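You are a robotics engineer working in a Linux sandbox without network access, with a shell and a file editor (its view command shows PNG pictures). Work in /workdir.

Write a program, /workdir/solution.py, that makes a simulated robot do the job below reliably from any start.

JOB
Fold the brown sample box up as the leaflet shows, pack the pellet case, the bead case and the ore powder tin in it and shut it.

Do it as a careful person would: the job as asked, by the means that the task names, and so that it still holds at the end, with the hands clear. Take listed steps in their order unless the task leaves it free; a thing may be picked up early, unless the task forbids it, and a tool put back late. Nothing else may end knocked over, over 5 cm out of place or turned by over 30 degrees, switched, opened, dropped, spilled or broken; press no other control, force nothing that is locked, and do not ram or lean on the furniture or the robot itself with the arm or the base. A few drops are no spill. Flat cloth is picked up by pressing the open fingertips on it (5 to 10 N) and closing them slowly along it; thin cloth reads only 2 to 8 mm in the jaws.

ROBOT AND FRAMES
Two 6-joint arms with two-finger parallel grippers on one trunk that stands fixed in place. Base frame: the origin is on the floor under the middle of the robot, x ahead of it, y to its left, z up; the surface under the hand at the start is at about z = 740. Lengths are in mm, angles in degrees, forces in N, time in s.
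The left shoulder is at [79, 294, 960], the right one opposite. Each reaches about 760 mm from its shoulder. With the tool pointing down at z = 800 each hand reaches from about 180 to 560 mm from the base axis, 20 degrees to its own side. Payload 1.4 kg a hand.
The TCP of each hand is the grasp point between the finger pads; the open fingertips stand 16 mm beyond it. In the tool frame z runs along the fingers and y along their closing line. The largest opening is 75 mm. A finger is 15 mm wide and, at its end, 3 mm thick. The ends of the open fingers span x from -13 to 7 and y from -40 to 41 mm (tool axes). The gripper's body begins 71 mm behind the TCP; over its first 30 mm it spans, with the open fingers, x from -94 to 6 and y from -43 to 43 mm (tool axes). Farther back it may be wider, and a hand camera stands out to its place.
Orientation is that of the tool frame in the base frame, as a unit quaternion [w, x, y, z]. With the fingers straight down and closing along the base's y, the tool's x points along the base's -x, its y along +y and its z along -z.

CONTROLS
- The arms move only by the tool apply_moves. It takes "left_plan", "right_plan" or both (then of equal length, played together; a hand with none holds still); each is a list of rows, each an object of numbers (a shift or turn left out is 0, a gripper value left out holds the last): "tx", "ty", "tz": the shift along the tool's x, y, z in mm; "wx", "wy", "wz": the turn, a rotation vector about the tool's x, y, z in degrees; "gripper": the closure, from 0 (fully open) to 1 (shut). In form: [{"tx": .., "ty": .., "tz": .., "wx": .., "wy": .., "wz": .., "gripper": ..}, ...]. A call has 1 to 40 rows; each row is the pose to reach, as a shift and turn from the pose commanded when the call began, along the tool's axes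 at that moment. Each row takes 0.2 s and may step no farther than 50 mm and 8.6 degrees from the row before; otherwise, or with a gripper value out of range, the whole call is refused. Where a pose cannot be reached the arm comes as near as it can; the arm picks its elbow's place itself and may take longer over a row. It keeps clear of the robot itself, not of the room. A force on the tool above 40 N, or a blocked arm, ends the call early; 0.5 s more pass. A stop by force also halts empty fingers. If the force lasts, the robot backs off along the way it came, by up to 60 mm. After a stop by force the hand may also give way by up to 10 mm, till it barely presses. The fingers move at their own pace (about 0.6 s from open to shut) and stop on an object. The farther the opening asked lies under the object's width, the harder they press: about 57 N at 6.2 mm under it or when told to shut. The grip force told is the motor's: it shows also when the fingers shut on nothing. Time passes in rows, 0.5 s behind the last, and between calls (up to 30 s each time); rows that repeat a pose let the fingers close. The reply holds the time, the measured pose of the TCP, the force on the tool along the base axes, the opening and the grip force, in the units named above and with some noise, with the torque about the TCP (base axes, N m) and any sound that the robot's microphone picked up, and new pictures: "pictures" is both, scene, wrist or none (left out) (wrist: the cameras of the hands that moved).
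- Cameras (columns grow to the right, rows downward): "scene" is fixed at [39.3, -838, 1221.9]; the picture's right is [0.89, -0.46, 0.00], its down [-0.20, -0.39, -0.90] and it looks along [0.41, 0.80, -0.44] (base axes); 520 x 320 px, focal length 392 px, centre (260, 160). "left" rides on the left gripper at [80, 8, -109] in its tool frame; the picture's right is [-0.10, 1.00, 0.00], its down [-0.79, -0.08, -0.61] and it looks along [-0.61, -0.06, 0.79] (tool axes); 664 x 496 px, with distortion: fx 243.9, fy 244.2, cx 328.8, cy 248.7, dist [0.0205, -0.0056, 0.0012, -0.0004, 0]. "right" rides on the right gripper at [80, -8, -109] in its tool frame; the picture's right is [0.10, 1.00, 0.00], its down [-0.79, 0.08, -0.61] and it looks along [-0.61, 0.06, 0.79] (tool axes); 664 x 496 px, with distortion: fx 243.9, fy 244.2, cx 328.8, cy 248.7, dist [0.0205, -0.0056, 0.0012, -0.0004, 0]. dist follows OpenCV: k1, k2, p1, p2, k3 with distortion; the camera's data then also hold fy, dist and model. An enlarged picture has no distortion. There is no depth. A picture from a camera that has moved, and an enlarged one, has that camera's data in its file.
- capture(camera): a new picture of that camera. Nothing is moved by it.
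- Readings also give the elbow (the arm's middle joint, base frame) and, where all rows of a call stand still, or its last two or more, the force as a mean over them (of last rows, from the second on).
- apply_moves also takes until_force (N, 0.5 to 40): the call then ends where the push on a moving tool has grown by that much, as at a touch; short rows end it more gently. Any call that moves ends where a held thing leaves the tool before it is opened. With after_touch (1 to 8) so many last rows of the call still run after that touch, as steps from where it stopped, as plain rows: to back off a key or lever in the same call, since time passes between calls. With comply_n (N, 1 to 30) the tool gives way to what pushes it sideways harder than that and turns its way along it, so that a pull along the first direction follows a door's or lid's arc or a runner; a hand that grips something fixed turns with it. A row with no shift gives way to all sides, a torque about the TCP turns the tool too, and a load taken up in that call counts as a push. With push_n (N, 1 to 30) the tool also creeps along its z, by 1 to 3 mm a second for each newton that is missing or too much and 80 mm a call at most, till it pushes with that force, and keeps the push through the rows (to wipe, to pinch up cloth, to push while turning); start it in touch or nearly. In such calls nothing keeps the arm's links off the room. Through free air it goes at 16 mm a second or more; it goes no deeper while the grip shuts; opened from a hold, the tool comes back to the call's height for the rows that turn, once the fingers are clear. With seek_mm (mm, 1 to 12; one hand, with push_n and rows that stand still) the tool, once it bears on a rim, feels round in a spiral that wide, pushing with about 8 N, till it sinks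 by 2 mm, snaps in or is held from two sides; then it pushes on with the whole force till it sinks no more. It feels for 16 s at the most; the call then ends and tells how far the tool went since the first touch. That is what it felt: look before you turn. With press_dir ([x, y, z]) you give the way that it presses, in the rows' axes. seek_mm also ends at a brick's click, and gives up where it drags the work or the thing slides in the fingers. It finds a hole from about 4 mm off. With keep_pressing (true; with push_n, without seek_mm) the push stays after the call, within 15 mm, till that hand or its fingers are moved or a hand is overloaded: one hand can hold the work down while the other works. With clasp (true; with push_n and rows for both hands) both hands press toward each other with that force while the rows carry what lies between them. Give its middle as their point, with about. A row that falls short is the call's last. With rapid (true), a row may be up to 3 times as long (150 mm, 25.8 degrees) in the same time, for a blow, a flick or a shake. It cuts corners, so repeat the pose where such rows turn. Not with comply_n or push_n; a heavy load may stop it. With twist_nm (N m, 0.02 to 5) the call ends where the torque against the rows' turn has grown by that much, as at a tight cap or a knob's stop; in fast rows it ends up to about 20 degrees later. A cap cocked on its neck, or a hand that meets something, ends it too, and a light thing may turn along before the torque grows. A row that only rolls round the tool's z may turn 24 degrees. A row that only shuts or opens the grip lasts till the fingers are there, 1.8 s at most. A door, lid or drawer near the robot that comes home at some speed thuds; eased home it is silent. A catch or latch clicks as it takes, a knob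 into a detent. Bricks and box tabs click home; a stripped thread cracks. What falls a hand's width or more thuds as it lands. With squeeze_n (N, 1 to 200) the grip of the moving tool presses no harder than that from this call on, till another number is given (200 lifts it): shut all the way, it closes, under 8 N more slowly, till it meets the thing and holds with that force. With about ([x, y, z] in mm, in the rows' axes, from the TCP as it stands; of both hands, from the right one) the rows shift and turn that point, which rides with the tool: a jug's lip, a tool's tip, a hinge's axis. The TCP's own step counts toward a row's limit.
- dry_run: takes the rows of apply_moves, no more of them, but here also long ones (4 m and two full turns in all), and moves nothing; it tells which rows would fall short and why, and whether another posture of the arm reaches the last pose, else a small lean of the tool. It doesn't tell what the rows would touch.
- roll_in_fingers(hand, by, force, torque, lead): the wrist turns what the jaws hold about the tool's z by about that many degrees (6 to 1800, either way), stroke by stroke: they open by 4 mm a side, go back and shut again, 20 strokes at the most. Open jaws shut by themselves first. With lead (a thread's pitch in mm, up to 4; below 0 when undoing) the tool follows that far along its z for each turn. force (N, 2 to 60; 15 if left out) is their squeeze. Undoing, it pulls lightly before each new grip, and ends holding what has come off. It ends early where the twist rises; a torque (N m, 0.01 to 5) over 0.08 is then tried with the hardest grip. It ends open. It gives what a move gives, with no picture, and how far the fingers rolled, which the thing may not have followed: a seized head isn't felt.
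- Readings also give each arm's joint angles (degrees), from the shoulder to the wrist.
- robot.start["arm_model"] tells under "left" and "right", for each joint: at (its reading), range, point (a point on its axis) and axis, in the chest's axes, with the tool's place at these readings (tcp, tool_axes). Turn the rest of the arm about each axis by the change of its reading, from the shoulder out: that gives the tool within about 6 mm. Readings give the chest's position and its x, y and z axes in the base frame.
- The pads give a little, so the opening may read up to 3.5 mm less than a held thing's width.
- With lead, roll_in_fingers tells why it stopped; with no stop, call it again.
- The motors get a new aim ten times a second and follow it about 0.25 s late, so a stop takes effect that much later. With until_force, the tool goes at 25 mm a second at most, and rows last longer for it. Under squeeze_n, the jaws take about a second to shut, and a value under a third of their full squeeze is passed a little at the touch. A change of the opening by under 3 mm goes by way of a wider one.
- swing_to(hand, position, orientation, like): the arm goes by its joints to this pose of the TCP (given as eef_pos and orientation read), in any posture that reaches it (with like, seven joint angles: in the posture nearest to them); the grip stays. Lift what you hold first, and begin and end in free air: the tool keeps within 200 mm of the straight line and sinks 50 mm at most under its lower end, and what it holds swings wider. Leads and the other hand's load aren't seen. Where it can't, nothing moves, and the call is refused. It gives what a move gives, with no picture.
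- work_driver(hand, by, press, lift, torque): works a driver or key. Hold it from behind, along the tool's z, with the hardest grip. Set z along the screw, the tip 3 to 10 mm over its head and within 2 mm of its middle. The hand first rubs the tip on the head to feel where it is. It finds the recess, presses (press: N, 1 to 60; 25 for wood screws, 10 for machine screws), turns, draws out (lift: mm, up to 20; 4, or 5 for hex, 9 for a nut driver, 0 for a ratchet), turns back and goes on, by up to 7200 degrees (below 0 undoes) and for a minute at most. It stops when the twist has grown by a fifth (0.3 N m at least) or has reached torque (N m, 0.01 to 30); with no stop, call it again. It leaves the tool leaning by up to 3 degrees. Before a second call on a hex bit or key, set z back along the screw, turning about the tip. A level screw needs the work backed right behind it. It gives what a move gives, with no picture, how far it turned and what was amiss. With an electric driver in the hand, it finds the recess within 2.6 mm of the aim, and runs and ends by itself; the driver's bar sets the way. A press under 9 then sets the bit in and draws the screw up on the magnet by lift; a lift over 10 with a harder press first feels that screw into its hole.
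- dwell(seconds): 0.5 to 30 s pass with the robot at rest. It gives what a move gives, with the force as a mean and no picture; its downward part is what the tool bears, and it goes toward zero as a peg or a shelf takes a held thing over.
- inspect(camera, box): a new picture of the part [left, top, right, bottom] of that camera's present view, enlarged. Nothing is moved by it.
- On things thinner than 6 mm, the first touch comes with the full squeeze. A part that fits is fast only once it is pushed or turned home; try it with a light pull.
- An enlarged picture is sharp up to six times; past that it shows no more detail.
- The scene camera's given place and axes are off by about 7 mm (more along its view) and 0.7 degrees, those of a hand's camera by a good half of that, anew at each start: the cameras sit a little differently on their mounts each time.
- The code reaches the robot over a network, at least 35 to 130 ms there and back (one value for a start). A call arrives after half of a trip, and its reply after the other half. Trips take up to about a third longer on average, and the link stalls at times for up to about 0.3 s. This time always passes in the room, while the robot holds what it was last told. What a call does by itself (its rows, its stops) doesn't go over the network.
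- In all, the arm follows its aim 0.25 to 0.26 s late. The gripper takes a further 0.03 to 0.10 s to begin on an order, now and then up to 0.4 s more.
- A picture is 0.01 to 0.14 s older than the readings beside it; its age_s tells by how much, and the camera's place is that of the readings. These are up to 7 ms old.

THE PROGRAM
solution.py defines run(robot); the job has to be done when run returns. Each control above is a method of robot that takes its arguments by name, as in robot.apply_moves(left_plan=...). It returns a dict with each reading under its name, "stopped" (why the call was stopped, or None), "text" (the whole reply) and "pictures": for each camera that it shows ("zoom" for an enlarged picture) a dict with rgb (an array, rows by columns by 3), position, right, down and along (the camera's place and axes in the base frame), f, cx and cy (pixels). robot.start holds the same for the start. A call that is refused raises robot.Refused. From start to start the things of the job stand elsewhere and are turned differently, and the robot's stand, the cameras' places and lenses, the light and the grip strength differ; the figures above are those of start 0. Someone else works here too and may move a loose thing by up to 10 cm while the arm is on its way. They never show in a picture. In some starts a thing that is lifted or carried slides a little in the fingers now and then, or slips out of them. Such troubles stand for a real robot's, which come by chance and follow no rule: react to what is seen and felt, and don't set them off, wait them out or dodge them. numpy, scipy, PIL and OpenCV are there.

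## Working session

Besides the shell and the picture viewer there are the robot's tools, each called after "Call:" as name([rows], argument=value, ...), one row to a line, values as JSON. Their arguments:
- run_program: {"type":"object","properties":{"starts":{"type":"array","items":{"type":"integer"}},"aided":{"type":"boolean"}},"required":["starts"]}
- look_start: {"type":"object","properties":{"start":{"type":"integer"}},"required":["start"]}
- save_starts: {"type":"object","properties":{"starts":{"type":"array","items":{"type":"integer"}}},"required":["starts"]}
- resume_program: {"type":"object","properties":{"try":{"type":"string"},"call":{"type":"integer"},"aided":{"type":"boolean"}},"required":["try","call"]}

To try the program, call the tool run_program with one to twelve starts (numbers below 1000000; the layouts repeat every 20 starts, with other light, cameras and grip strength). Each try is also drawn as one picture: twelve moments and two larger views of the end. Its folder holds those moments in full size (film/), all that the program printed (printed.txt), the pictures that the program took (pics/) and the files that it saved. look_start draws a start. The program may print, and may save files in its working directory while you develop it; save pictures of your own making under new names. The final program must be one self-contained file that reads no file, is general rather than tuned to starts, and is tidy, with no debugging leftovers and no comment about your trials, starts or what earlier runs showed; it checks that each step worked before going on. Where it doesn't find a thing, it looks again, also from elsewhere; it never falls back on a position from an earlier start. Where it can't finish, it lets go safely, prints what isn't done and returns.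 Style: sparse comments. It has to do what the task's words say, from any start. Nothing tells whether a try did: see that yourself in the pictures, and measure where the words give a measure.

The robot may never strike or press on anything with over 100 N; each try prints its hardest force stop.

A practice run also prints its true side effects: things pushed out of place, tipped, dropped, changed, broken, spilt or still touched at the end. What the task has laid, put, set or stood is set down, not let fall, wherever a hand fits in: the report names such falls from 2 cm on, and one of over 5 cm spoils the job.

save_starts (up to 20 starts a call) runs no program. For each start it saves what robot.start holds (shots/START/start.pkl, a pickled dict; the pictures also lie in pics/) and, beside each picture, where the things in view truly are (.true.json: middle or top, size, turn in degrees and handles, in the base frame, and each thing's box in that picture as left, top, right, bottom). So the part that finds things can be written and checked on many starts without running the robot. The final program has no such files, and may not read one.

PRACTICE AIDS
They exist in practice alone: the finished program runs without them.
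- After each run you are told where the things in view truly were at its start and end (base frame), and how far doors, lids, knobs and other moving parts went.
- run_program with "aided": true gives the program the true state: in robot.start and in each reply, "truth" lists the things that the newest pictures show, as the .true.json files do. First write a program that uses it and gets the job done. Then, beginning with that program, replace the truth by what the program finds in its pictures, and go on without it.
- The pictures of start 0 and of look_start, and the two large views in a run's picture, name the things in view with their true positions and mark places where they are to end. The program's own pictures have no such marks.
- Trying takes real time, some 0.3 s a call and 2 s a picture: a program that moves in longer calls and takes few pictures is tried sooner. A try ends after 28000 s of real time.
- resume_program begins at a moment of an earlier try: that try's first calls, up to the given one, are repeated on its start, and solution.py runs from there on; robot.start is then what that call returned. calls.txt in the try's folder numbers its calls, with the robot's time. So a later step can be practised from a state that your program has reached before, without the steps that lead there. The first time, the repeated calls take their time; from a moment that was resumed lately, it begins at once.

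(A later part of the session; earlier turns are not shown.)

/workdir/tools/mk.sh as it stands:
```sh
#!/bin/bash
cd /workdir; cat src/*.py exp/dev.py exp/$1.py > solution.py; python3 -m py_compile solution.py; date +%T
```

```bash
cd /workdir && tools/mk.sh full && cat exp/full.py && cat exp/dev.py | head -80
```

```text
10:01:02
MAXFAIL = 5


import pickle, json, time, builtins, os, traceback, glob
np.set_printoptions(precision=1, suppress=True, linewidth=220)
def log(*a, file='out.txt'):
    for name in {file, 'all.txt' if file == 'out.txt' else file}:
        with open(name, 'a') as f: builtins.print(*a, file=f)
def print(*a): builtins.print(*a); log('PRINT', *a)
NAMES = {n: n.replace('far', 'left').replace('near', 'right').replace('wing', 'lid wing') for n in HINGES}
NAMES.update(front='front wall', top='wall top', inner='inner wall', back='back wall', flap='lid flap')
def short(n): return n if ' ' not in n else ''.join(w[0] for w in n.split()).upper()
def truth(r):
    t = r.get('truth') or []
    t = t['things'] if isinstance(t, dict) else t
    return {x['name'].replace('brown sample box ', '').replace('brown sample ', ''): x for x in t}
class Spy:
    def __init__(self, robot, n=0):
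        self._r, self.n, self.start, self.Refused, self.truth, self.last, self.fresh = robot, n, robot.start, robot.Refused, truth(robot.start), robot.start, {}
    def __getattr__(self, name):
        if name.startswith('_'): raise AttributeError(name)
        def call(**kw):
            r = getattr(self._r, name)(**kw)
            self.n += 1
            if 'time_s' in r:
                self.last = r
                other = [l for l in r['text'].split('\n') if not l.startswith(('left_', 'right_', 'chest', 'time_s', 'stops so far', 'stopped in')) and 'joints allow' not in l]
                if other or r['stopped']: log(f'   #{self.n} {caller()} >>', (r['stopped'] or '')[:120], str(other)[:200])
            if r.get('pictures'):
                self.fresh = truth(r); self.truth.update(self.fresh)
            return r
        return call
def plain(o, memo):
    if isinstance(o, dict): return {k: plain(v, memo) for k, v in o.items() if k not in ('rgb', 'covered', 'soft', 'robot', 'heard')}
    if isinstance(o, (list, tuple)): return type(o)(plain(v, memo) for v in o)
    if type(o).__name__ in globals() and hasattr(o, '__dict__'):
        if id(o) not in memo:
            memo[id(o)] = d = {'__c': type(o).__name__}
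            d['d'] = plain(o.__dict__, memo)
        return memo[id(o)]
    return o
def rich(o, memo):
    if isinstance(o, dict) and '__c' in o:
        if id(o) not in memo:
            memo[id(o)] = x = object.__new__(globals()[o['__c']]); x.__dict__.update(rich(o['d'], memo))
        return memo[id(o)]
    if isinstance(o, dict): return {k: rich(v, memo) for k, v in o.items()}
    if isinstance(o, (list, tuple)): return type(o)(rich(v, memo) for v in o)
    return o
def loads(path): return rich(pickle.load(open(path, 'rb')), {})
def mark(job): pickle.dump(plain(job, {}), open(f'state_{job.body.robot.n}.pkl', 'wb'))
def arm_balls(self, q, width):
    T, points, axes = self.chain.forward(q)
    c, r = (x[:-1] for x in Way(T @ TIP, width).balls())
    roll = apply(T, (-44, 0, -166))
    forearm = points[3] + np.linspace(0, 1, 8)[:, None] * (points[2] - points[3])
    return np.vstack([c, roll + 1.4 * (points[4] - roll), forearm]), np.r_[r, 42, np.full(8, 40)]
def arm_push(self):
    T, points, axes = self.chain.forward(self.q)
    levers = np.cross(axes, (T @ TIP)[:3, 3] - points) / 1000
    return np.linalg.lstsq(levers / (STIFFNESS * FRICTION)[:, None], (self.sent - self.q) / FRICTION, rcond=None)[0]
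SKIP = {'call', 'caller', 'play', 'dev_play', 'move', 'go', 'swing', 'log', 'dev_observe', 'dev_measure', 'observe', 'dev_look', 'look', 'peek', '<lambda>', 'wrapped'}
def caller():
    f = [f for f in traceback.extract_stack() if f.name not in SKIP][-1]
    return f'{f.name}:{f.lineno}'
def state(spy, only=None):
    t = spy.fresh; b = t.get('box', {})
    return (f'box {b["centre"][0]:.0f},{b["centre"][1]:.0f},{(b["yaw"] + 360) % 360 - 180:.0f} t{b["tilt"]} ' if b else '') + ' '.join(f'{short(n)}={t[k]["now"]:.0f}' for n, k in NAMES.items() if k in t and abs(t[k]['now']) > 0.9 and (only is None or n in only))
def peek(job, cam):
    spy = job.body.robot; spy.capture(camera=cam); log(f'   #{spy.n} {caller()} PEEK', state(spy)); mark(job)
PEEK, JOB, FROM, UNTIL = {}, [], None, None
def install():
    play, measure, look, locate, init, take, leaflet = Body.play, Sighting.measure, Body.look, Bench.locate, Bench.__init__, Calibration.solve, find_leaflet
    def dev_play(self, rows, **o):
        try: return play(self, rows, **o)
        finally:
            job = JOB[0]; c = caller()
            for h in rows if job.box is not None else ():
                a = self.arms[h]; log(self.robot.n, c, h, *np.round(np.r_[a.q, a.sent, a.wanted, a.heading, a.way.force], 2), file='joints.txt'); Bi = inverse(job.box); T = Bi @ a.tip(); W = Bi @ a.way.T
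                log(f'#{self.robot.n} t{self.robot.last["time_s"]:.0f}', c, h[0], T[:3, 3], 'e', T[:3, 3] - W[:3, 3], f'r{apart(T, W)[1]:.0f} F', (Bi[:3, :3] @ arm_push(a)).round(), f'w {a.width} g {a.grip_force:.0f}', 'ft', np.round(self.robot.last[h + '_ft_force']), file='all.txt')
            if c.split(':')[0] in PEEK: peek(job, PEEK[c.split(':')[0]])
```

Call:
run_program(starts=[60,62,63,68,69,71,72,73,77,78,65,75], aided=true)

```text
start 60: the program ran to its end; ended at 739 s after 374 calls; force stops 0; side effects: none; picture: runs/078_start60/film.png
truly, at the start (base frame, mm): brown sample box middle [387.0, -86.0, 741.0], turned -175.0 degrees; pellet case middle [370.0, 231.0, 749.0], turned 29.0 degrees; brown sample box inside top [387.0, -88.0, 743.0], turned -175.0 degrees; bead case middle [542.0, 243.0, 749.0], turned -145.0 degrees; ore powder tin middle [607.0, 152.0, 749.0], turned -128.0 degrees; brown sample box right side middle [277.0, -96.0, 741.0], turned to -0.0 degrees (shut 90.0, open 0.0); brown sample box right front ear middle [266.0, 18.0, 741.0], turned to -0.0 degrees (shut 90.0, open 0.0); brown sample box inner wall middle [371.0, 88.0, 741.0], turned to -0.0 degrees (shut 90.0, open 0.0); brown sample box wall top middle [374.0, 59.0, 741.0], turned to -0.0 degrees (shut 90.0, open 0.0); brown sample box right back ear middle [288.0, -211.0, 741.0], turned to 0.0 degrees (shut 90.0, open 0.0); brown sample box front wall middle [376.0, 29.0, 741.0], turned to -0.0 degrees (shut 90.0, open 0.0); brown sample box back wall middle [398.0, -201.0, 741.0], turned to -0.0 degrees (shut 90.0, open 0.0); brown sample box left front ear middle [486.0, 39.0, 741.0], turned to -0.0 degrees (shut 90.0, open 0.0);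 brown sample box left side middle [497.0, -76.0, 741.0], turned to -0.0 degrees (shut 90.0, open 0.0); brown sample box right lid wing middle [308.0, -324.0, 741.0], turned to 0.0 degrees (shut 90.0, open 0.0); brown sample box left back ear middle [508.0, -190.0, 741.0], turned to 0.0 degrees (shut 90.0, open 0.0)
truly, at the end (base frame, mm): brown sample box middle [396.0, -103.0, 741.0], turned 179.0 degrees; brown sample box wall top middle [398.0, -17.0, 795.0], turned to 79.1 degrees (shut 90.0, open 0.0); brown sample box right front ear middle [344.0, -16.0, 768.0], turned to 89.6 degrees (shut 90.0, open 0.0); brown sample box front wall middle [398.0, -13.0, 768.0], turned to 89.6 degrees (shut 90.0, open 0.0); brown sample box inner wall middle [398.0, -20.0, 770.0], turned to 99.9 degrees (shut 90.0, open 0.0); brown sample box lid flap middle [398.0, -25.0, 766.0], turned to 85.4 degrees (shut 90.0, open 0.0); brown sample box back wall middle [395.0, -193.0, 768.0], turned to 87.9 degrees (shut 90.0, open 0.0); brown sample box right back ear middle [340.0, -187.0, 768.0], turned to 89.5 degrees (shut 90.0, open 0.0); brown sample box right side middle [313.0, -101.0, 768.0], turned to 90.8 degrees (shut 90.0, open 0.0); chute middle [378.0, -673.0, 765.0], turned 90.0 degrees; brown sample box lid middle [396.0, -110.0, 791.0], turned to 94.4 degrees (shut 90.0, open 0.0); brown sample box right lid wing middle [318.0, -105.0, 770.0], turned to 91.9 degrees (shut 90.0, open 0.0); chute middle [293.0, -673.0, 765.0], turned -90.0 degrees; brown sample box left side middle [480.0, -104.0, 768.0], turned to 91.0 degrees (shut 90.0, open 0.0); chute middle [378.0, -721.0, 765.0], turned -90.0 degrees; chute middle [293.0, -721.0, 765.0], turned -90.0 degrees
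truly, parts that move: brown sample box right side turns from 90 (shut) to 0 (open) degrees: -0 at the start, -0 to 129.8 on the way, 90.8 at the end; brown sample box right front ear turns from 90 (shut) to 0 (open) degrees: -0 at the start, -0 to 147.3 on the way, 89.6 at the end; brown sample box inner wall turns from 90 (shut) to 0 (open) degrees: -0 at the start, -0 to 111 on the way, 99.9 at the end; brown sample box wall top turns from 90 (shut) to 0 (open) degrees: -0 at the start, -0.2 to 96.6 on the way, 79.1 at the end; brown sample box right back ear turns from 90 (shut) to 0 (open) degrees: 0 at the start, -0.2 to 170.8 on the way, 89.5 at the end; brown sample box front wall turns from 90 (shut) to 0 (open) degrees: -0 at the start, -0 to 90.5 on the way, 89.6 at the end; brown sample box back wall turns from 90 (shut) to 0 (open) degrees: -0 at the start, -1.3 to 90.5 on the way, 87.9 at the end; brown sample box left front ear turns from 90 (shut) to 0 (open) degrees: -0 at the start, -1.9 to 150.9 on the way, 89.6 at the end
The box is folded, packed and shut.

start 62: the program ran to its end; ended at 782 s after 404 calls; force stops 0; side effects: none; picture: runs/078_start62/film.png
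truly, at the start (base frame, mm): brown sample box middle [371.0, -190.0, 741.0], turned 174.0 degrees; pellet case middle [437.0, 143.0, 749.0], turned -131.0 degrees; brown sample box inside top [370.0, -192.0, 743.0], turned 174.0 degrees; bead case middle [597.0, 161.0, 749.0], turned -63.0 degrees; ore powder tin middle [486.0, 36.0, 749.0], turned 159.0 degrees; brown sample box right side middle [260.0, -179.0, 741.0], turned to -0.0 degrees (shut 90.0, open 0.0); brown sample box back wall middle [358.0, -306.0, 741.0], turned to -0.0 degrees (shut 90.0, open 0.0); brown sample box right back ear middle [249.0, -293.0, 741.0], turned to 0.0 degrees (shut 90.0, open 0.0); brown sample box front wall middle [383.0, -75.0, 741.0], turned to -0.0 degrees (shut 90.0, open 0.0); brown sample box left side middle [481.0, -202.0, 741.0], turned to -0.0 degrees (shut 90.0, open 0.0); brown sample box right front ear middle [273.0, -64.0, 741.0], turned to -0.0 degrees (shut 90.0, open 0.0); brown sample box wall top middle [386.0, -46.0, 741.0], turned to -0.0 degrees (shut 90.0, open 0.0); brown sample box left back ear middle [468.0, -316.0, 741.0], turned to 0.0 degrees (shut 90.0, open 0.0); brown sample box inner wall middle [389.0, -16.0, 741.0], turned to -0.0 degrees (shut 90.0, open 0.0); brown sample box left front ear middle [492.0, -88.0, 741.0], turned to -0.0 degrees (shut 90.0, open 0.0); brown sample box lid middle [347.0, -415.0, 741.0], turned to 0.0 degrees (shut 90.0, open 0.0)
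truly, at the end (base frame, mm): brown sample box middle [386.0, -98.0, 741.0], turned 178.0 degrees; brown sample box wall top middle [388.0, -12.0, 795.0], turned to 80.9 degrees (shut 90.0, open 0.0); brown sample box right front ear middle [334.0, -10.0, 768.0], turned to 89.6 degrees (shut 90.0, open 0.0); brown sample box front wall middle [388.0, -9.0, 768.0], turned to 89.5 degrees (shut 90.0, open 0.0); brown sample box inner wall middle [388.0, -16.0, 769.0], turned to 98.2 degrees (shut 90.0, open 0.0); brown sample box lid flap middle [388.0, -20.0, 766.0], turned to 85.7 degrees (shut 90.0, open 0.0); brown sample box back wall middle [383.0, -188.0, 768.0], turned to 88.1 degrees (shut 90.0, open 0.0); brown sample box right back ear middle [329.0, -182.0, 767.0], turned to 89.5 degrees (shut 90.0, open 0.0); brown sample box lid middle [385.0, -105.0, 791.0], turned to 94.1 degrees (shut 90.0, open 0.0); brown sample box right side middle [302.0, -95.0, 768.0], turned to 91.0 degrees (shut 90.0, open 0.0); brown sample box right lid wing middle [307.0, -100.0, 770.0], turned to 92.5 degrees (shut 90.0, open 0.0); brown sample box left side middle [469.0, -101.0, 768.0], turned to 90.9 degrees (shut 90.0, open 0.0); cloth tray middle [456.0, 479.0, 755.0], turned -90.0 degrees; chute middle [378.0, -723.0, 765.0], turned 90.0 degrees; chute middle [293.0, -723.0, 765.0], turned -90.0 degrees; sample box leaflet middle [626.0, -180.0, 885.0], turned -90.0 degrees
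truly, parts that move: brown sample box right side turns from 90 (shut) to 0 (open) degrees: -0 at the start, -0 to 130.9 on the way, 91 at the end; brown sample box back wall turns from 90 (shut) to 0 (open) degrees: -0 at the start, -0.5 to 88.1 on the way, 88.1 at the end; brown sample box right back ear turns from 90 (shut) to 0 (open) degrees: 0 at the start, 0 to 169 on the way, 89.5 at the end; brown sample box front wall turns from 90 (shut) to 0 (open) degrees: -0 at the start, -0 to 90.5 on the way, 89.5 at the end; brown sample box left side turns from 90 (shut) to 0 (open) degrees: -0 at the start, -0 to 137.3 on the way, 90.9 at the end; brown sample box right front ear turns from 90 (shut) to 0 (open) degrees: -0 at the start, -0 to 149.6 on the way, 89.6 at the end; brown sample box wall top turns from 90 (shut) to 0 (open) degrees: -0 at the start, -0.2 to 97.4 on the way, 80.9 at the end; brown sample box left back ear turns from 90 (shut) to 0 (open) degrees: 0 at the start, -1.6 to 172 on the way, 89.5 at the end
The box is folded, packed and shut.

start 63: the program ran to its end; ended at 430 s after 232 calls; force stops 0; side effects: none; picture: runs/078_start63/film.png
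truly, at the start (base frame, mm): brown sample box middle [512.0, -112.0, 741.0], turned 178.0 degrees; pellet case middle [517.0, 240.0, 749.0], turned 109.0 degrees; brown sample box inside top [512.0, -113.0, 743.0], turned 178.0 degrees; bead case middle [412.0, 196.0, 749.0], turned 153.0 degrees; ore powder tin middle [668.0, 239.0, 749.0], turned 126.0 degrees; brown sample box right side middle [402.0, -108.0, 741.0], turned to -0.0 degrees (shut 90.0, open 0.0); brown sample box right front ear middle [405.0, 7.0, 741.0], turned to -0.0 degrees (shut 90.0, open 0.0); brown sample box right back ear middle [398.0, -223.0, 741.0], turned to 0.0 degrees (shut 90.0, open 0.0); brown sample box inner wall middle [518.0, 63.0, 741.0], turned to -0.0 degrees (shut 90.0, open 0.0); brown sample box front wall middle [516.0, 4.0, 741.0], turned to -0.0 degrees (shut 90.0, open 0.0); brown sample box back wall middle [508.0, -227.0, 741.0], turned to -0.0 degrees (shut 90.0, open 0.0); brown sample box wall top middle [517.0, 34.0, 741.0], turned to -0.0 degrees (shut 90.0, open 0.0); brown sample box right lid wing middle [405.0, -338.0, 741.0], turned to 0.0 degrees (shut 90.0, open 0.0); brown sample box left side middle [623.0, -115.0, 741.0], turned to -0.0 degrees (shut 90.0, open 0.0); brown sample box lid middle [505.0, -338.0, 741.0], turned to 0.0 degrees (shut 90.0, open 0.0); brown sample box left front ear middle [626.0, 0.0, 741.0], turned to -0.0 degrees (shut 90.0, open 0.0)
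truly, at the end (base frame, mm): brown sample box middle [381.0, -122.0, 742.0], turned -178.0 degrees; pellet case middle [517.0, 240.0, 749.0], turned 109.0 degrees; brown sample box inside top [381.0, -123.0, 743.0], turned -178.0 degrees; bead case middle [412.0, 196.0, 749.0], turned 153.0 degrees; ore powder tin middle [668.0, 239.0, 749.0], turned 126.0 degrees; brown sample box left back ear middle [447.0, -210.0, 775.0], turned to 80.3 degrees (shut 90.0, open 0.0); brown sample box left side middle [472.0, -119.0, 767.0], turned to 74.1 degrees (shut 90.0, open 0.0); brown sample box left front ear middle [442.0, -28.0, 775.0], turned to 77.0 degrees (shut 90.0, open 0.0); brown sample box inner wall middle [376.0, 41.0, 787.0], turned to -0.9 degrees (shut 90.0, open 0.0); brown sample box wall top middle [377.0, 15.0, 772.0], turned to -1.2 degrees (shut 90.0, open 0.0); brown sample box front wall middle [378.0, -10.0, 756.0], turned to 32.4 degrees (shut 90.0, open 0.0); brown sample box back wall middle [384.0, -237.0, 742.0], turned to -0.0 degrees (shut 90.0, open 0.0); brown sample box right front ear middle [309.0, -31.0, 777.0], turned to 75.2 degrees (shut 90.0, open 0.0); brown sample box right back ear middle [315.0, -210.0, 778.0], turned to 88.2 degrees (shut 90.0, open 0.0); brown sample box right side middle [286.0, -124.0, 766.0], turned to 65.6 degrees (shut 90.0, open 0.0); brown sample box left lid wing middle [488.0, -348.0, 742.0], turned to 0.4 degrees (shut 90.0, open 0.0)
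truly, parts that move: brown sample box right side turns from 90 (shut) to 0 (open) degrees: -0 at the start, -0 to 127.5 on the way, 65.6 at the end; brown sample box right front ear turns from 90 (shut) to 0 (open) degrees: -0 at the start, -0 to 148.5 on the way, 75.2 at the end; brown sample box right back ear turns from 90 (shut) to 0 (open) degrees: 0 at the start, -0.1 to 169.6 on the way, 88.2 at the end; brown sample box inner wall turns from 90 (shut) to 0 (open) degrees: -0 at the start, -0.9 to 10 on the way, -0.9 at the end; brown sample box front wall turns from 90 (shut) to 0 (open) degrees: -0 at the start, -0 to 88.9 on the way, 32.4 at the end; brown sample box back wall turns from 90 (shut) to 0 (open) degrees: -0 at the start, -1.8 to 0.6 on the way, -0 at the end; brown sample box wall top turns from 90 (shut) to 0 (open) degrees: -0 at the start, -1.2 to 11.4 on the way, -1.2 at the end; brown sample box right lid wing turns from 90 (shut) to 0 (open) degrees: 0 at the start, 0 to 0.3 on the way, 0.3 at the end
While locking the front wall: an arm was held up.
While locking the front wall: the left hand cannot reach [397. -87. 890.].
While locking the front wall: the left hand cannot reach [397. -87. 890.].
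While locking the front wall: the left hand cannot reach [397. -87. 890.].
While locking the front wall: the left hand cannot reach [397. -87. 890.].

start 68: the program ran to its end; ended at 764 s after 394 calls; force stops 0; side effects: none; picture: runs/078_start68/film.png
truly, at the start (base frame, mm): brown sample box middle [440.0, -103.0, 741.0], turned 166.0 degrees; pellet case middle [480.0, 141.0, 749.0], turned -20.0 degrees; brown sample box inside top [439.0, -105.0, 743.0], turned 166.0 degrees; bead case middle [583.0, 228.0, 749.0], turned -129.0 degrees; ore powder tin middle [619.0, 123.0, 749.0], turned 105.0 degrees; brown sample box right back ear middle [304.0, -187.0, 741.0], turned to 0.0 degrees (shut 90.0, open 0.0); brown sample box right side middle [332.0, -76.0, 741.0], turned to -0.0 degrees (shut 90.0, open 0.0); brown sample box back wall middle [411.0, -215.0, 741.0], turned to -0.0 degrees (shut 90.0, open 0.0); brown sample box right lid wing middle [285.0, -301.0, 741.0], turned to 0.0 degrees (shut 90.0, open 0.0); brown sample box right front ear middle [361.0, 36.0, 741.0], turned to -0.0 degrees (shut 90.0, open 0.0); brown sample box lid middle [383.0, -322.0, 741.0], turned to -0.0 degrees (shut 90.0, open 0.0); brown sample box front wall middle [468.0, 9.0, 741.0], turned to -0.0 degrees (shut 90.0, open 0.0); brown sample box inner wall middle [483.0, 66.0, 741.0], turned to -0.0 degrees (shut 90.0, open 0.0); brown sample box left back ear middle [518.0, -242.0, 741.0], turned to 0.0 degrees (shut 90.0, open 0.0); brown sample box left side middle [547.0, -131.0, 741.0], turned to -0.0 degrees (shut 90.0, open 0.0); brown sample box wall top middle [476.0, 38.0, 741.0], turned to -0.0 degrees (shut 90.0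, open 0.0)
truly, at the end (base frame, mm): brown sample box middle [419.0, -111.0, 741.0], turned 176.0 degrees; brown sample box wall top middle [425.0, -25.0, 795.0], turned to 79.9 degrees (shut 90.0, open 0.0); brown sample box right front ear middle [371.0, -21.0, 768.0], turned to 89.6 degrees (shut 90.0, open 0.0); brown sample box front wall middle [425.0, -22.0, 768.0], turned to 89.6 degrees (shut 90.0, open 0.0); brown sample box inner wall middle [425.0, -29.0, 770.0], turned to 99.2 degrees (shut 90.0, open 0.0); brown sample box lid flap middle [424.0, -33.0, 766.0], turned to 85.8 degrees (shut 90.0, open 0.0); brown sample box back wall middle [412.0, -201.0, 768.0], turned to 88.2 degrees (shut 90.0, open 0.0); brown sample box right back ear middle [358.0, -192.0, 768.0], turned to 89.5 degrees (shut 90.0, open 0.0); brown sample box right side middle [335.0, -104.0, 768.0], turned to 90.4 degrees (shut 90.0, open 0.0); brown sample box right lid wing middle [340.0, -109.0, 770.0], turned to 92.1 degrees (shut 90.0, open 0.0); brown sample box lid middle [418.0, -117.0, 791.0], turned to 94.1 degrees (shut 90.0, open 0.0); clean marker middle [373.0, 500.0, 749.0], turned -90.0 degrees; chute middle [393.0, -723.0, 765.0], turned -90.0 degrees; brown sample box left side middle [502.0, -117.0, 768.0], turned to 90.4 degrees (shut 90.0, open 0.0); chute middle [478.0, -723.0, 765.0], turned 90.0 degrees; cloth tray middle [556.0, 479.0, 755.0], turned -90.0 degrees
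truly, parts that move: brown sample box right back ear turns from 90 (shut) to 0 (open) degrees: 0 at the start, -0.1 to 169.5 on the way, 89.5 at the end; brown sample box right side turns from 90 (shut) to 0 (open) degrees: -0 at the start, -0 to 129.4 on the way, 90.4 at the end; brown sample box back wall turns from 90 (shut) to 0 (open) degrees: -0 at the start, -1.4 to 90.5 on the way, 88.2 at the end; brown sample box right lid wing turns from 90 (shut) to 0 (open) degrees: 0 at the start, 0 to 172 on the way, 92.1 at the end; brown sample box right front ear turns from 90 (shut) to 0 (open) degrees: -0 at the start, -0 to 148.6 on the way, 89.6 at the end; brown sample box lid turns from 90 (shut) to 0 (open) degrees: -0 at the start, -1.4 to 94.3 on the way, 94.1 at the end; brown sample box front wall turns from 90 (shut) to 0 (open) degrees: -0 at the start, -0.1 to 90.6 on the way, 89.6 at the end; brown sample box inner wall turns from 90 (shut) to 0 (open) degrees: -0 at the start, -0 to 111.1 on the way, 99.2 at the end
The box is folded, packed and shut.

start 69: the program ran to its end; ended at 860 s after 442 calls; force stops 0; side effects: none; picture: runs/078_start69/film.png
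truly, at the start (base frame, mm): brown sample box middle [405.0, -250.0, 741.0], turned -177.0 degrees; pellet case middle [389.0, 143.0, 749.0], turned 17.0 degrees; brown sample box inside top [405.0, -252.0, 743.0], turned -177.0 degrees; bead case middle [364.0, 65.0, 749.0], turned 177.0 degrees; ore powder tin middle [519.0, 47.0, 749.0], turned 83.0 degrees; clean marker middle [273.0, 450.0, 749.0], turned -90.0 degrees; cloth tray middle [456.0, 429.0, 755.0], turned -90.0 degrees; brown sample box right side middle [294.0, -256.0, 741.0], turned to -0.0 degrees (shut 90.0, open 0.0); brown sample box right front ear middle [288.0, -141.0, 741.0], turned to -0.0 degrees (shut 90.0, open 0.0); brown sample box front wall middle [398.0, -134.0, 741.0], turned to -0.0 degrees (shut 90.0, open 0.0); brown sample box wall top middle [397.0, -105.0, 741.0], turned to -0.0 degrees (shut 90.0, open 0.0); brown sample box right back ear middle [301.0, -371.0, 741.0], turned to 0.0 degrees (shut 90.0, open 0.0); brown sample box inner wall middle [395.0, -75.0, 741.0], turned to -0.0 degrees (shut 90.0, open 0.0); brown sample box back wall middle [411.0, -366.0, 741.0], turned to -0.0 degrees (shut 90.0, open 0.0); sample box leaflet middle [613.0, -235.0, 885.0], turned -87.0 degrees; brown sample box left side middle [515.0, -244.0, 741.0], turned to -0.0 degrees (shut 90.0, open 0.0)
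truly, at the end (base frame, mm): brown sample box middle [390.0, -114.0, 741.0], turned 178.0 degrees; brown sample box wall top middle [393.0, -28.0, 795.0], turned to 79.4 degrees (shut 90.0, open 0.0); brown sample box front wall middle [393.0, -24.0, 768.0], turned to 89.6 degrees (shut 90.0, open 0.0); brown sample box inner wall middle [392.0, -31.0, 770.0], turned to 99.7 degrees (shut 90.0, open 0.0); brown sample box lid flap middle [392.0, -36.0, 766.0], turned to 85.5 degrees (shut 90.0, open 0.0); brown sample box back wall middle [388.0, -204.0, 768.0], turned to 87.9 degrees (shut 90.0, open 0.0); clean marker middle [273.0, 450.0, 749.0], turned -90.0 degrees; brown sample box lid middle [390.0, -120.0, 791.0], turned to 94.3 degrees (shut 90.0, open 0.0); brown sample box right side middle [307.0, -111.0, 768.0], turned to 91.2 degrees (shut 90.0, open 0.0); cloth tray middle [456.0, 429.0, 755.0], turned -90.0 degrees; brown sample box right lid wing middle [311.0, -116.0, 770.0], turned to 92.7 degrees (shut 90.0, open 0.0); brown sample box left side middle [474.0, -116.0, 768.0], turned to 89.7 degrees (shut 90.0, open 0.0); sample box leaflet middle [613.0, -235.0, 885.0], turned -87.0 degrees; chute middle [293.0, -773.0, 765.0], turned -90.0 degrees; chute middle [378.0, -773.0, 765.0], turned 90.0 degrees; chute middle [293.0, -821.0, 765.0], turned -90.0 degrees
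truly, parts that move: brown sample box right side turns from 90 (shut) to 0 (open) degrees: -0 at the start, -0 to 128.9 on the way, 91.2 at the end; brown sample box right front ear turns from 90 (shut) to 0 (open) degrees: -0 at the start, -0 to 148.7 on the way, 89.6 at the end; brown sample box front wall turns from 90 (shut) to 0 (open) degrees: -0 at the start, -0 to 90.5 on the way, 89.6 at the end; brown sample box wall top turns from 90 (shut) to 0 (open) degrees: -0 at the start, -0.2 to 97.8 on the way, 79.4 at the end; brown sample box right back ear turns from 90 (shut) to 0 (open) degrees: 0 at the start, -0.2 to 171.2 on the way, 89.5 at the end; brown sample box inner wall turns from 90 (shut) to 0 (open) degrees: -0 at the start, -0 to 111 on the way, 99.7 at the end; brown sample box back wall turns from 90 (shut) to 0 (open) degrees: -0 at the start, -1.1 to 90.5 on the way, 87.9 at the end; brown sample box left side turns from 90 (shut) to 0 (open) degrees: -0 at the start, -0 to 137.5 on the way, 89.7 at the end
The box is folded, packed and shut.

start 71: the program ran to its end; ended at 867 s after 447 calls; force stops 0; side effects: none; picture: runs/078_start71/film.png
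truly, at the start (base frame, mm): brown sample box middle [459.0, -218.0, 741.0], turned 171.0 degrees; pellet case middle [523.0, 84.0, 749.0], turned 148.0 degrees; brown sample box inside top [458.0, -220.0, 743.0], turned 171.0 degrees; bead case middle [426.0, 79.0, 749.0], turned 69.0 degrees; ore powder tin middle [346.0, 37.0, 749.0], turned -6.0 degrees; clean marker middle [373.0, 450.0, 749.0], turned -90.0 degrees; brown sample box right side middle [349.0, -202.0, 741.0], turned to -0.0 degrees (shut 90.0, open 0.0); brown sample box right back ear middle [332.0, -316.0, 741.0], turned to 0.0 degrees (shut 90.0, open 0.0); brown sample box right front ear middle [367.0, -88.0, 741.0], turned to -0.0 degrees (shut 90.0, open 0.0); brown sample box back wall middle [441.0, -333.0, 741.0], turned to -0.0 degrees (shut 90.0, open 0.0); brown sample box front wall middle [476.0, -104.0, 741.0], turned to -0.0 degrees (shut 90.0, open 0.0); brown sample box right lid wing middle [325.0, -431.0, 741.0], turned to 0.0 degrees (shut 90.0, open 0.0); brown sample box wall top middle [480.0, -74.0, 741.0], turned to -0.0 degrees (shut 90.0, open 0.0); brown sample box lid middle [425.0, -442.0, 741.0], turned to -0.0 degrees (shut 90.0, open 0.0); brown sample box inner wall middle [485.0, -45.0, 741.0], turned to -0.0 degrees (shut 90.0, open 0.0); brown sample box left side middle [568.0, -235.0, 741.0], turned to -0.0 degrees (shut 90.0, open 0.0)
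truly, at the end (base frame, mm): brown sample box middle [411.0, -96.0, 741.0], turned 180.0 degrees; brown sample box wall top middle [411.0, -10.0, 795.0], turned to 79.8 degrees (shut 90.0, open 0.0); brown sample box front wall middle [411.0, -7.0, 768.0], turned to 89.6 degrees (shut 90.0, open 0.0); brown sample box inner wall middle [411.0, -14.0, 770.0], turned to 99.3 degrees (shut 90.0, open 0.0); brown sample box lid flap middle [411.0, -18.0, 766.0], turned to 85.7 degrees (shut 90.0, open 0.0); clean marker middle [373.0, 450.0, 749.0], turned -90.0 degrees; brown sample box back wall middle [411.0, -186.0, 768.0], turned to 88.1 degrees (shut 90.0, open 0.0); brown sample box right side middle [328.0, -96.0, 768.0], turned to 90.8 degrees (shut 90.0, open 0.0); brown sample box lid middle [411.0, -103.0, 791.0], turned to 94.2 degrees (shut 90.0, open 0.0); brown sample box right lid wing middle [332.0, -100.0, 770.0], turned to 91.7 degrees (shut 90.0, open 0.0); brown sample box left side middle [495.0, -96.0, 768.0], turned to 90.8 degrees (shut 90.0, open 0.0); cloth tray middle [556.0, 429.0, 755.0], turned -90.0 degrees; sample box leaflet middle [716.0, -304.0, 885.0], turned -90.0 degrees; chute middle [393.0, -773.0, 765.0], turned -90.0 degrees; chute middle [478.0, -773.0, 765.0], turned 90.0 degrees
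truly, parts that move: brown sample box right side turns from 90 (shut) to 0 (open) degrees: -0 at the start, -0 to 132 on the way, 90.8 at the end; brown sample box right back ear turns from 90 (shut) to 0 (open) degrees: 0 at the start, -1 to 170.1 on the way, 89.5 at the end; brown sample box right front ear turns from 90 (shut) to 0 (open) degrees: -0 at the start, -0.1 to 148.6 on the way, 89.6 at the end; brown sample box back wall turns from 90 (shut) to 0 (open) degrees: -0 at the start, -1.3 to 90.5 on the way, 88.1 at the end; brown sample box front wall turns from 90 (shut) to 0 (open) degrees: -0 at the start, -0 to 90.5 on the way, 89.6 at the end; brown sample box right lid wing turns from 90 (shut) to 0 (open) degrees: 0 at the start, 0 to 172 on the way, 91.7 at the end; brown sample box wall top turns from 90 (shut) to 0 (open) degrees: -0 at the start, -0.2 to 96 on the way, 79.8 at the end; brown sample box lid turns from 90 (shut) to 0 (open) degrees: -0 at the start, -1.4 to 94.5 on the way, 94.2 at the end
While making room: the left hand does not hold the pellet case.
The box is folded, packed and shut.

start 72: the program ran to its end; ended at 819 s after 413 calls; force stops 1, the hardest at 40 N; side effects: none; picture: runs/078_start72/film.png
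truly, at the start (base frame, mm): brown sample box middle [419.0, -179.0, 741.0], turned 173.0 degrees; pellet case middle [314.0, 36.0, 749.0], turned -47.0 degrees; brown sample box inside top [419.0, -181.0, 743.0], turned 173.0 degrees; bead case middle [362.0, 129.0, 749.0], turned -61.0 degrees; ore powder tin middle [546.0, 137.0, 749.0], turned -141.0 degrees; brown sample box right side middle [309.0, -165.0, 741.0], turned to -0.0 degrees (shut 90.0, open 0.0); brown sample box right back ear middle [295.0, -279.0, 741.0], turned to 0.0 degrees (shut 90.0, open 0.0); brown sample box back wall middle [404.0, -294.0, 741.0], turned to -0.0 degrees (shut 90.0, open 0.0); brown sample box right front ear middle [324.0, -51.0, 741.0], turned to -0.0 degrees (shut 90.0, open 0.0); brown sample box right lid wing middle [291.0, -395.0, 741.0], turned to 0.0 degrees (shut 90.0, open 0.0); brown sample box front wall middle [433.0, -64.0, 741.0], turned to -0.0 degrees (shut 90.0, open 0.0); brown sample box lid middle [390.0, -404.0, 741.0], turned to 0.0 degrees (shut 90.0, open 0.0); brown sample box inner wall middle [441.0, -5.0, 741.0], turned to -0.0 degrees (shut 90.0, open 0.0); brown sample box left side middle [529.0, -193.0, 741.0], turned to -0.0 degrees (shut 90.0, open 0.0); brown sample box left back ear middle [514.0, -307.0, 741.0], turned to 0.0 degrees (shut 90.0, open 0.0); brown sample box wall top middle [437.0, -35.0, 741.0], turned to -0.0 degrees (shut 90.0, open 0.0)
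truly, at the end (base frame, mm): brown sample box middle [396.0, -101.0, 741.0], turned 180.0 degrees; brown sample box wall top middle [396.0, -15.0, 795.0], turned to 79.0 degrees (shut 90.0, open 0.0); brown sample box front wall middle [396.0, -12.0, 768.0], turned to 89.6 degrees (shut 90.0, open 0.0); brown sample box inner wall middle [396.0, -19.0, 770.0], turned to 100.1 degrees (shut 90.0, open 0.0); brown sample box lid flap middle [396.0, -24.0, 766.0], turned to 85.8 degrees (shut 90.0, open 0.0); clean marker middle [323.0, 450.0, 749.0], turned -90.0 degrees; brown sample box back wall middle [395.0, -191.0, 768.0], turned to 88.1 degrees (shut 90.0, open 0.0); brown sample box lid middle [396.0, -108.0, 791.0], turned to 94.1 degrees (shut 90.0, open 0.0); brown sample box right side middle [312.0, -101.0, 768.0], turned to 91.0 degrees (shut 90.0, open 0.0); brown sample box right lid wing middle [317.0, -105.0, 770.0], turned to 92.5 degrees (shut 90.0, open 0.0); cloth tray middle [506.0, 429.0, 755.0], turned -90.0 degrees; brown sample box left side middle [479.0, -102.0, 768.0], turned to 90.8 degrees (shut 90.0, open 0.0); brown sample box left lid wing middle [474.0, -106.0, 770.0], turned to 92.8 degrees (shut 90.0, open 0.0); sample box leaflet middle [676.0, -256.0, 885.0], turned -91.0 degrees; chute middle [343.0, -773.0, 765.0], turned -90.0 degrees; chute middle [428.0, -773.0, 765.0], turned 90.0 degrees
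truly, parts that move: brown sample box right side turns from 90 (shut) to 0 (open) degrees: -0 at the start, -0 to 131.5 on the way, 91 at the end; brown sample box right back ear turns from 90 (shut) to 0 (open) degrees: 0 at the start, 0 to 171.3 on the way, 89.5 at the end; brown sample box back wall turns from 90 (shut) to 0 (open) degrees: -0 at the start, -1.5 to 90.5 on the way, 88.1 at the end; brown sample box right front ear turns from 90 (shut) to 0 (open) degrees: -0 at the start, -0 to 147.5 on the way, 89.6 at the end; brown sample box right lid wing turns from 90 (shut) to 0 (open) degrees: 0 at the start, 0 to 172 on the way, 92.5 at the end; brown sample box front wall turns from 90 (shut) to 0 (open) degrees: -0 at the start, -0 to 90.5 on the way, 89.6 at the end; brown sample box lid turns from 90 (shut) to 0 (open) degrees: 0 at the start, -1.3 to 94.2 on the way, 94.1 at the end; brown sample box inner wall turns from 90 (shut) to 0 (open) degrees: -0 at the start, -0 to 110.8 on the way, 100.1 at the end
While making room: an arm was held up.
The box is folded, packed and shut.

start 73: the program ran to its end; ended at 883 s after 438 calls; force stops 0; side effects: none; picture: runs/078_start73/film.png
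truly, at the start (base frame, mm): brown sample box middle [319.0, -229.0, 741.0], turned 160.0 degrees; pellet case middle [269.0, 55.0, 749.0], turned 100.0 degrees; brown sample box inside top [319.0, -230.0, 743.0], turned 160.0 degrees; bead case middle [524.0, 57.0, 749.0], turned 169.0 degrees; ore powder tin middle [253.0, 132.0, 749.0], turned 76.0 degrees; brown sample box right front ear middle [256.0, -82.0, 741.0], turned to -0.0 degrees (shut 90.0, open 0.0); brown sample box inner wall middle [380.0, -64.0, 741.0], turned to -0.0 degrees (shut 90.0, open 0.0); brown sample box wall top middle [370.0, -92.0, 741.0], turned to -0.0 degrees (shut 90.0, open 0.0); brown sample box front wall middle [360.0, -120.0, 741.0], turned to -0.0 degrees (shut 90.0, open 0.0); brown sample box left side middle [423.0, -267.0, 741.0], turned to -0.0 degrees (shut 90.0, open 0.0); brown sample box back wall middle [279.0, -337.0, 741.0], turned to -0.0 degrees (shut 90.0, open 0.0); brown sample box right side middle [215.0, -190.0, 741.0], turned to -0.0 degrees (shut 90.0, open 0.0); sample box leaflet middle [576.0, -230.0, 885.0], turned -90.0 degrees; brown sample box left back ear middle [383.0, -375.0, 741.0], turned to 0.0 degrees (shut 90.0, open 0.0); brown sample box left front ear middle [463.0, -159.0, 741.0], turned to -0.0 degrees (shut 90.0, open 0.0); brown sample box right back ear middle [175.0, -298.0, 741.0], turned to 0.0 degrees (shut 90.0, open 0.0)
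truly, at the end (base frame, mm): brown sample box middle [380.0, -96.0, 741.0], turned 180.0 degrees; brown sample box wall top middle [380.0, -10.0, 795.0], turned to 79.6 degrees (shut 90.0, open 0.0); brown sample box front wall middle [380.0, -7.0, 768.0], turned to 89.6 degrees (shut 90.0, open 0.0); brown sample box right front ear middle [326.0, -10.0, 768.0], turned to 89.6 degrees (shut 90.0, open 0.0); brown sample box inner wall middle [380.0, -14.0, 770.0], turned to 99.5 degrees (shut 90.0, open 0.0); brown sample box lid flap middle [380.0, -19.0, 766.0], turned to 85.5 degrees (shut 90.0, open 0.0); cloth tray middle [406.0, 429.0, 755.0], turned -90.0 degrees; sample box leaflet middle [577.0, -230.0, 885.0], turned -90.0 degrees; brown sample box back wall middle [380.0, -187.0, 768.0], turned to 87.9 degrees (shut 90.0, open 0.0); brown sample box right back ear middle [326.0, -182.0, 768.0], turned to 89.5 degrees (shut 90.0, open 0.0); brown sample box lid middle [380.0, -103.0, 791.0], turned to 94.3 degrees (shut 90.0, open 0.0); brown sample box right side middle [296.0, -96.0, 768.0], turned to 90.7 degrees (shut 90.0, open 0.0); brown sample box right lid wing middle [301.0, -100.0, 770.0], turned to 92.4 degrees (shut 90.0, open 0.0); brown sample box left side middle [464.0, -97.0, 768.0], turned to 90.9 degrees (shut 90.0, open 0.0); chute middle [328.0, -773.0, 765.0], turned 90.0 degrees; chute middle [243.0, -773.0, 765.0], turned -90.0 degrees
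truly, parts that move: brown sample box right front ear turns from 90 (shut) to 0 (open) degrees: -0 at the start, -0 to 148 on the way, 89.6 at the end; brown sample box inner wall turns from 90 (shut) to 0 (open) degrees: -0 at the start, -0 to 108.1 on the way, 99.5 at the end; brown sample box wall top turns from 90 (shut) to 0 (open) degrees: -0 at the start, -0.3 to 95 on the way, 79.6 at the end; brown sample box front wall turns from 90 (shut) to 0 (open) degrees: -0 at the start, -0.1 to 90.5 on the way, 89.6 at the end; brown sample box left side turns from 90 (shut) to 0 (open) degrees: -0 at the start, -0 to 137.1 on the way, 90.9 at the end; brown sample box back wall turns from 90 (shut) to 0 (open) degrees: -0 at the start, -1 to 90.5 on the way, 87.9 at the end; brown sample box right side turns from 90 (shut) to 0 (open) degrees: -0 at the start, -0 to 130.4 on the way, 90.7 at the end; brown sample box left back ear turns from 90 (shut) to 0 (open) degrees: 0 at the start, -1.8 to 171.3 on the way, 89.5 at the end
The box is folded, packed and shut.

start 77: the program ran to its end; ended at 830 s after 435 calls; force stops 0; side effects: none; picture: runs/078_start77/film.png
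truly, at the start (base frame, mm): brown sample box middle [321.0, -139.0, 741.0], turned 171.0 degrees; pellet case middle [332.0, 177.0, 749.0], turned 163.0 degrees; brown sample box inside top [321.0, -140.0, 743.0], turned 171.0 degrees; bead case middle [510.0, 249.0, 749.0], turned 22.0 degrees; ore powder tin middle [579.0, 148.0, 749.0], turned 98.0 degrees; brown sample box left side middle [430.0, -156.0, 741.0], turned to -0.0 degrees (shut 90.0, open 0.0); brown sample box back wall middle [303.0, -253.0, 741.0], turned to -0.0 degrees (shut 90.0, open 0.0); sample box leaflet middle [577.0, -130.0, 885.0], turned -90.0 degrees; brown sample box left back ear middle [412.0, -269.0, 741.0], turned to 0.0 degrees (shut 90.0, open 0.0); brown sample box front wall middle [339.0, -24.0, 741.0], turned to -0.0 degrees (shut 90.0, open 0.0); brown sample box right side middle [211.0, -121.0, 741.0], turned to -0.0 degrees (shut 90.0, open 0.0); brown sample box left front ear middle [448.0, -42.0, 741.0], turned to -0.0 degrees (shut 90.0, open 0.0); brown sample box wall top middle [344.0, 5.0, 741.0], turned to -0.0 degrees (shut 90.0, open 0.0); brown sample box right back ear middle [194.0, -235.0, 741.0], turned to 0.0 degrees (shut 90.0, open 0.0); brown sample box inner wall middle [348.0, 34.0, 741.0], turned to -0.0 degrees (shut 90.0, open 0.0); brown sample box right front ear middle [230.0, -8.0, 741.0], turned to -0.0 degrees (shut 90.0, open 0.0)
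truly, at the end (base frame, mm): brown sample box middle [363.0, -85.0, 741.0], turned -175.0 degrees; pellet case middle [332.0, 177.0, 749.0], turned 163.0 degrees; brown sample box inside top [363.0, -87.0, 743.0], turned -175.0 degrees; bead case middle [510.0, 249.0, 749.0], turned 22.0 degrees; ore powder tin middle [579.0, 148.0, 749.0], turned 98.0 degrees; brown sample box left side middle [446.0, -78.0, 768.0], turned to 91.0 degrees (shut 90.0, open 0.0); brown sample box left back ear middle [425.0, -168.0, 767.0], turned to 86.1 degrees (shut 90.0, open 0.0); sample box leaflet middle [579.0, -129.0, 885.0], turned -89.0 degrees; brown sample box wall top middle [354.0, 0.0, 795.0], turned to 81.0 degrees (shut 90.0, open 0.0); brown sample box inner wall middle [355.0, -4.0, 769.0], turned to 98.2 degrees (shut 90.0, open 0.0); brown sample box front wall middle [354.0, 3.0, 768.0], turned to 89.5 degrees (shut 90.0, open 0.0); brown sample box back wall middle [374.0, -201.0, 741.0], turned to 0.0 degrees (shut 90.0, open 0.0); brown sample box right side middle [280.0, -93.0, 768.0], turned to 91.3 degrees (shut 90.0, open 0.0); brown sample box right back ear middle [317.0, -177.0, 767.0], turned to 87.1 degrees (shut 90.0, open 0.0); brown sample box left lid wing middle [484.0, -305.0, 742.0], turned to 0.4 degrees (shut 90.0, open 0.0); brown sample box lid middle [384.0, -311.0, 741.0], turned to -0.0 degrees (shut 90.0, open 0.0)
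truly, parts that move: brown sample box left side turns from 90 (shut) to 0 (open) degrees: -0 at the start, -0 to 137 on the way, 91 at the end; brown sample box back wall turns from 90 (shut) to 0 (open) degrees: -0 at the start, -1.4 to 0.7 on the way, 0 at the end; brown sample box left back ear turns from 90 (shut) to 0 (open) degrees: 0 at the start, -1.6 to 169.6 on the way, 86.1 at the end; brown sample box front wall turns from 90 (shut) to 0 (open) degrees: -0 at the start, -0 to 90.6 on the way, 89.5 at the end; brown sample box right side turns from 90 (shut) to 0 (open) degrees: -0 at the start, -0 to 130.4 on the way, 91.3 at the end; brown sample box left front ear turns from 90 (shut) to 0 (open) degrees: -0 at the start, -1.7 to 152 on the way, 89.6 at the end; brown sample box wall top turns from 90 (shut) to 0 (open) degrees: -0 at the start, -0.3 to 96.2 on the way, 81 at the end; brown sample box right back ear turns from 90 (shut) to 0 (open) degrees: 0 at the start, 0 to 169.4 on the way, 87.1 at the end
While locking the front wall: the inner wall has not locked over the ears.
While locking the front wall: the inner wall has not locked over the ears.
While locking the front wall: the inner wall has not locked over the ears.
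While locking the front wall: the inner wall has not locked over the ears.
While locking the front wall: the inner wall has not locked over the ears.

start 78: the program ran to its end; ended at 772 s after 392 calls; force stops 0; side effects: none; picture: runs/078_start78/film.png
truly, at the start (base frame, mm): brown sample box middle [339.0, -124.0, 741.0], turned 176.0 degrees; pellet case middle [260.0, 181.0, 749.0], turned -87.0 degrees; brown sample box inside top [339.0, -126.0, 743.0], turned 176.0 degrees; bead case middle [485.0, 115.0, 749.0], turned -80.0 degrees; ore powder tin middle [594.0, 144.0, 749.0], turned 80.0 degrees; brown sample box right side middle [228.0, -117.0, 741.0], turned to -0.0 degrees (shut 90.0, open 0.0); brown sample box front wall middle [347.0, -9.0, 741.0], turned to -0.0 degrees (shut 90.0, open 0.0); brown sample box wall top middle [349.0, 21.0, 741.0], turned to -0.0 degrees (shut 90.0, open 0.0); brown sample box right front ear middle [236.0, -2.0, 741.0], turned to -0.0 degrees (shut 90.0, open 0.0); brown sample box left side middle [449.0, -132.0, 741.0], turned to -0.0 degrees (shut 90.0, open 0.0); brown sample box back wall middle [331.0, -240.0, 741.0], turned to -0.0 degrees (shut 90.0, open 0.0); brown sample box inner wall middle [351.0, 50.0, 741.0], turned to -0.0 degrees (shut 90.0, open 0.0); brown sample box right back ear middle [221.0, -232.0, 741.0], turned to 0.0 degrees (shut 90.0, open 0.0); brown sample box left front ear middle [457.0, -17.0, 741.0], turned to -0.0 degrees (shut 90.0, open 0.0); brown sample box left back ear middle [441.0, -246.0, 741.0], turned to 0.0 degrees (shut 90.0, open 0.0); brown sample box lid middle [324.0, -350.0, 741.0], turned to 0.0 degrees (shut 90.0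, open 0.0)
truly, at the end (base frame, mm): brown sample box middle [400.0, -101.0, 741.0], turned 179.0 degrees; brown sample box wall top middle [402.0, -15.0, 795.0], turned to 79.5 degrees (shut 90.0, open 0.0); brown sample box front wall middle [402.0, -12.0, 768.0], turned to 89.6 degrees (shut 90.0, open 0.0); brown sample box inner wall middle [401.0, -19.0, 770.0], turned to 99.6 degrees (shut 90.0, open 0.0); brown sample box lid flap middle [401.0, -24.0, 769.0], turned to 86.3 degrees (shut 90.0, open 0.0); brown sample box back wall middle [398.0, -192.0, 768.0], turned to 87.7 degrees (shut 90.0, open 0.0); brown sample box right side middle [316.0, -100.0, 768.0], turned to 90.9 degrees (shut 90.0, open 0.0); brown sample box right lid wing middle [321.0, -104.0, 772.0], turned to 92.3 degrees (shut 90.0, open 0.0); brown sample box lid middle [400.0, -108.0, 793.0], turned to 93.5 degrees (shut 90.0, open 0.0); brown sample box left side middle [483.0, -103.0, 768.0], turned to 90.8 degrees (shut 90.0, open 0.0); cloth tray middle [456.0, 479.0, 755.0], turned -90.0 degrees; chute middle [378.0, -723.0, 765.0], turned 90.0 degrees; chute middle [293.0, -723.0, 765.0], turned -90.0 degrees; sample box leaflet middle [626.0, -180.0, 885.0], turned -90.0 degrees; chute middle [378.0, -771.0, 765.0], turned -90.0 degrees; chute middle [293.0, -771.0, 765.0], turned -90.0 degrees
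truly, parts that move: brown sample box right side turns from 90 (shut) to 0 (open) degrees: -0 at the start, -0 to 131.3 on the way, 90.9 at the end; brown sample box front wall turns from 90 (shut) to 0 (open) degrees: -0 at the start, -0 to 90.5 on the way, 89.6 at the end; brown sample box wall top turns from 90 (shut) to 0 (open) degrees: -0 at the start, -0.1 to 96.9 on the way, 79.5 at the end; brown sample box right front ear turns from 90 (shut) to 0 (open) degrees: -0 at the start, -0 to 148.4 on the way, 89.6 at the end; brown sample box left side turns from 90 (shut) to 0 (open) degrees: -0 at the start, -0 to 137.2 on the way, 90.8 at the end; brown sample box back wall turns from 90 (shut) to 0 (open) degrees: -0 at the start, -1.3 to 87.7 on the way, 87.7 at the end; brown sample box inner wall turns from 90 (shut) to 0 (open) degrees: -0 at the start, -0 to 110.9 on the way, 99.6 at the end; brown sample box right back ear turns from 90 (shut) to 0 (open) degrees: 0 at the start, -0.1 to 172 on the way, 89.5 at the end
The box is folded, packed and shut.

start 65: the program ran to its end; ended at 921 s after 459 calls; force stops 0; side effects: none; picture: runs/078_start65/film.png
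truly, at the start (base frame, mm): brown sample box middle [477.0, -184.0, 741.0], turned 172.0 degrees; pellet case middle [463.0, 121.0, 749.0], turned -35.0 degrees; brown sample box inside top [477.0, -185.0, 743.0], turned 172.0 degrees; bead case middle [695.0, 146.0, 749.0], turned -158.0 degrees; ore powder tin middle [605.0, 78.0, 749.0], turned -90.0 degrees; brown sample box right side middle [368.0, -169.0, 741.0], turned to -0.0 degrees (shut 90.0, open 0.0); brown sample box right front ear middle [384.0, -55.0, 741.0], turned to -0.0 degrees (shut 90.0, open 0.0); brown sample box right back ear middle [352.0, -283.0, 741.0], turned to 0.0 degrees (shut 90.0, open 0.0); brown sample box front wall middle [493.0, -69.0, 741.0], turned to -0.0 degrees (shut 90.0, open 0.0); brown sample box wall top middle [497.0, -39.0, 741.0], turned to -0.0 degrees (shut 90.0, open 0.0); brown sample box inner wall middle [501.0, -10.0, 741.0], turned to -0.0 degrees (shut 90.0, open 0.0); brown sample box back wall middle [461.0, -298.0, 741.0], turned to -0.0 degrees (shut 90.0, open 0.0); brown sample box right lid wing middle [347.0, -398.0, 741.0], turned to 0.0 degrees (shut 90.0, open 0.0); brown sample box left side middle [587.0, -199.0, 741.0], turned to -0.0 degrees (shut 90.0, open 0.0); brown sample box left front ear middle [603.0, -85.0, 741.0], turned to -0.0 degrees (shut 90.0, open 0.0); clean marker middle [373.0, 500.0, 749.0], turned -90.0 degrees
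truly, at the end (base frame, mm): brown sample box middle [395.0, -109.0, 741.0], turned 177.0 degrees; brown sample box wall top middle [399.0, -23.0, 795.0], turned to 80.5 degrees (shut 90.0, open 0.0); brown sample box right front ear middle [345.0, -21.0, 768.0], turned to 89.6 degrees (shut 90.0, open 0.0); brown sample box front wall middle [400.0, -20.0, 768.0], turned to 89.6 degrees (shut 90.0, open 0.0); brown sample box inner wall middle [399.0, -27.0, 769.0], turned to 98.6 degrees (shut 90.0, open 0.0); brown sample box lid flap middle [399.0, -31.0, 766.0], turned to 85.4 degrees (shut 90.0, open 0.0); brown sample box back wall middle [391.0, -199.0, 768.0], turned to 87.8 degrees (shut 90.0, open 0.0); brown sample box right back ear middle [337.0, -192.0, 768.0], turned to 89.5 degrees (shut 90.0, open 0.0); brown sample box right side middle [312.0, -105.0, 768.0], turned to 90.4 degrees (shut 90.0, open 0.0); brown sample box right lid wing middle [317.0, -110.0, 770.0], turned to 92.1 degrees (shut 90.0, open 0.0); brown sample box lid middle [395.0, -116.0, 791.0], turned to 94.4 degrees (shut 90.0, open 0.0); clean marker middle [373.0, 500.0, 749.0], turned -90.0 degrees; brown sample box left side middle [479.0, -113.0, 768.0], turned to 90.9 degrees (shut 90.0, open 0.0); chute middle [393.0, -723.0, 765.0], turned -90.0 degrees; chute middle [478.0, -723.0, 765.0], turned 90.0 degrees; chute middle [393.0, -771.0, 765.0], turned -90.0 degrees
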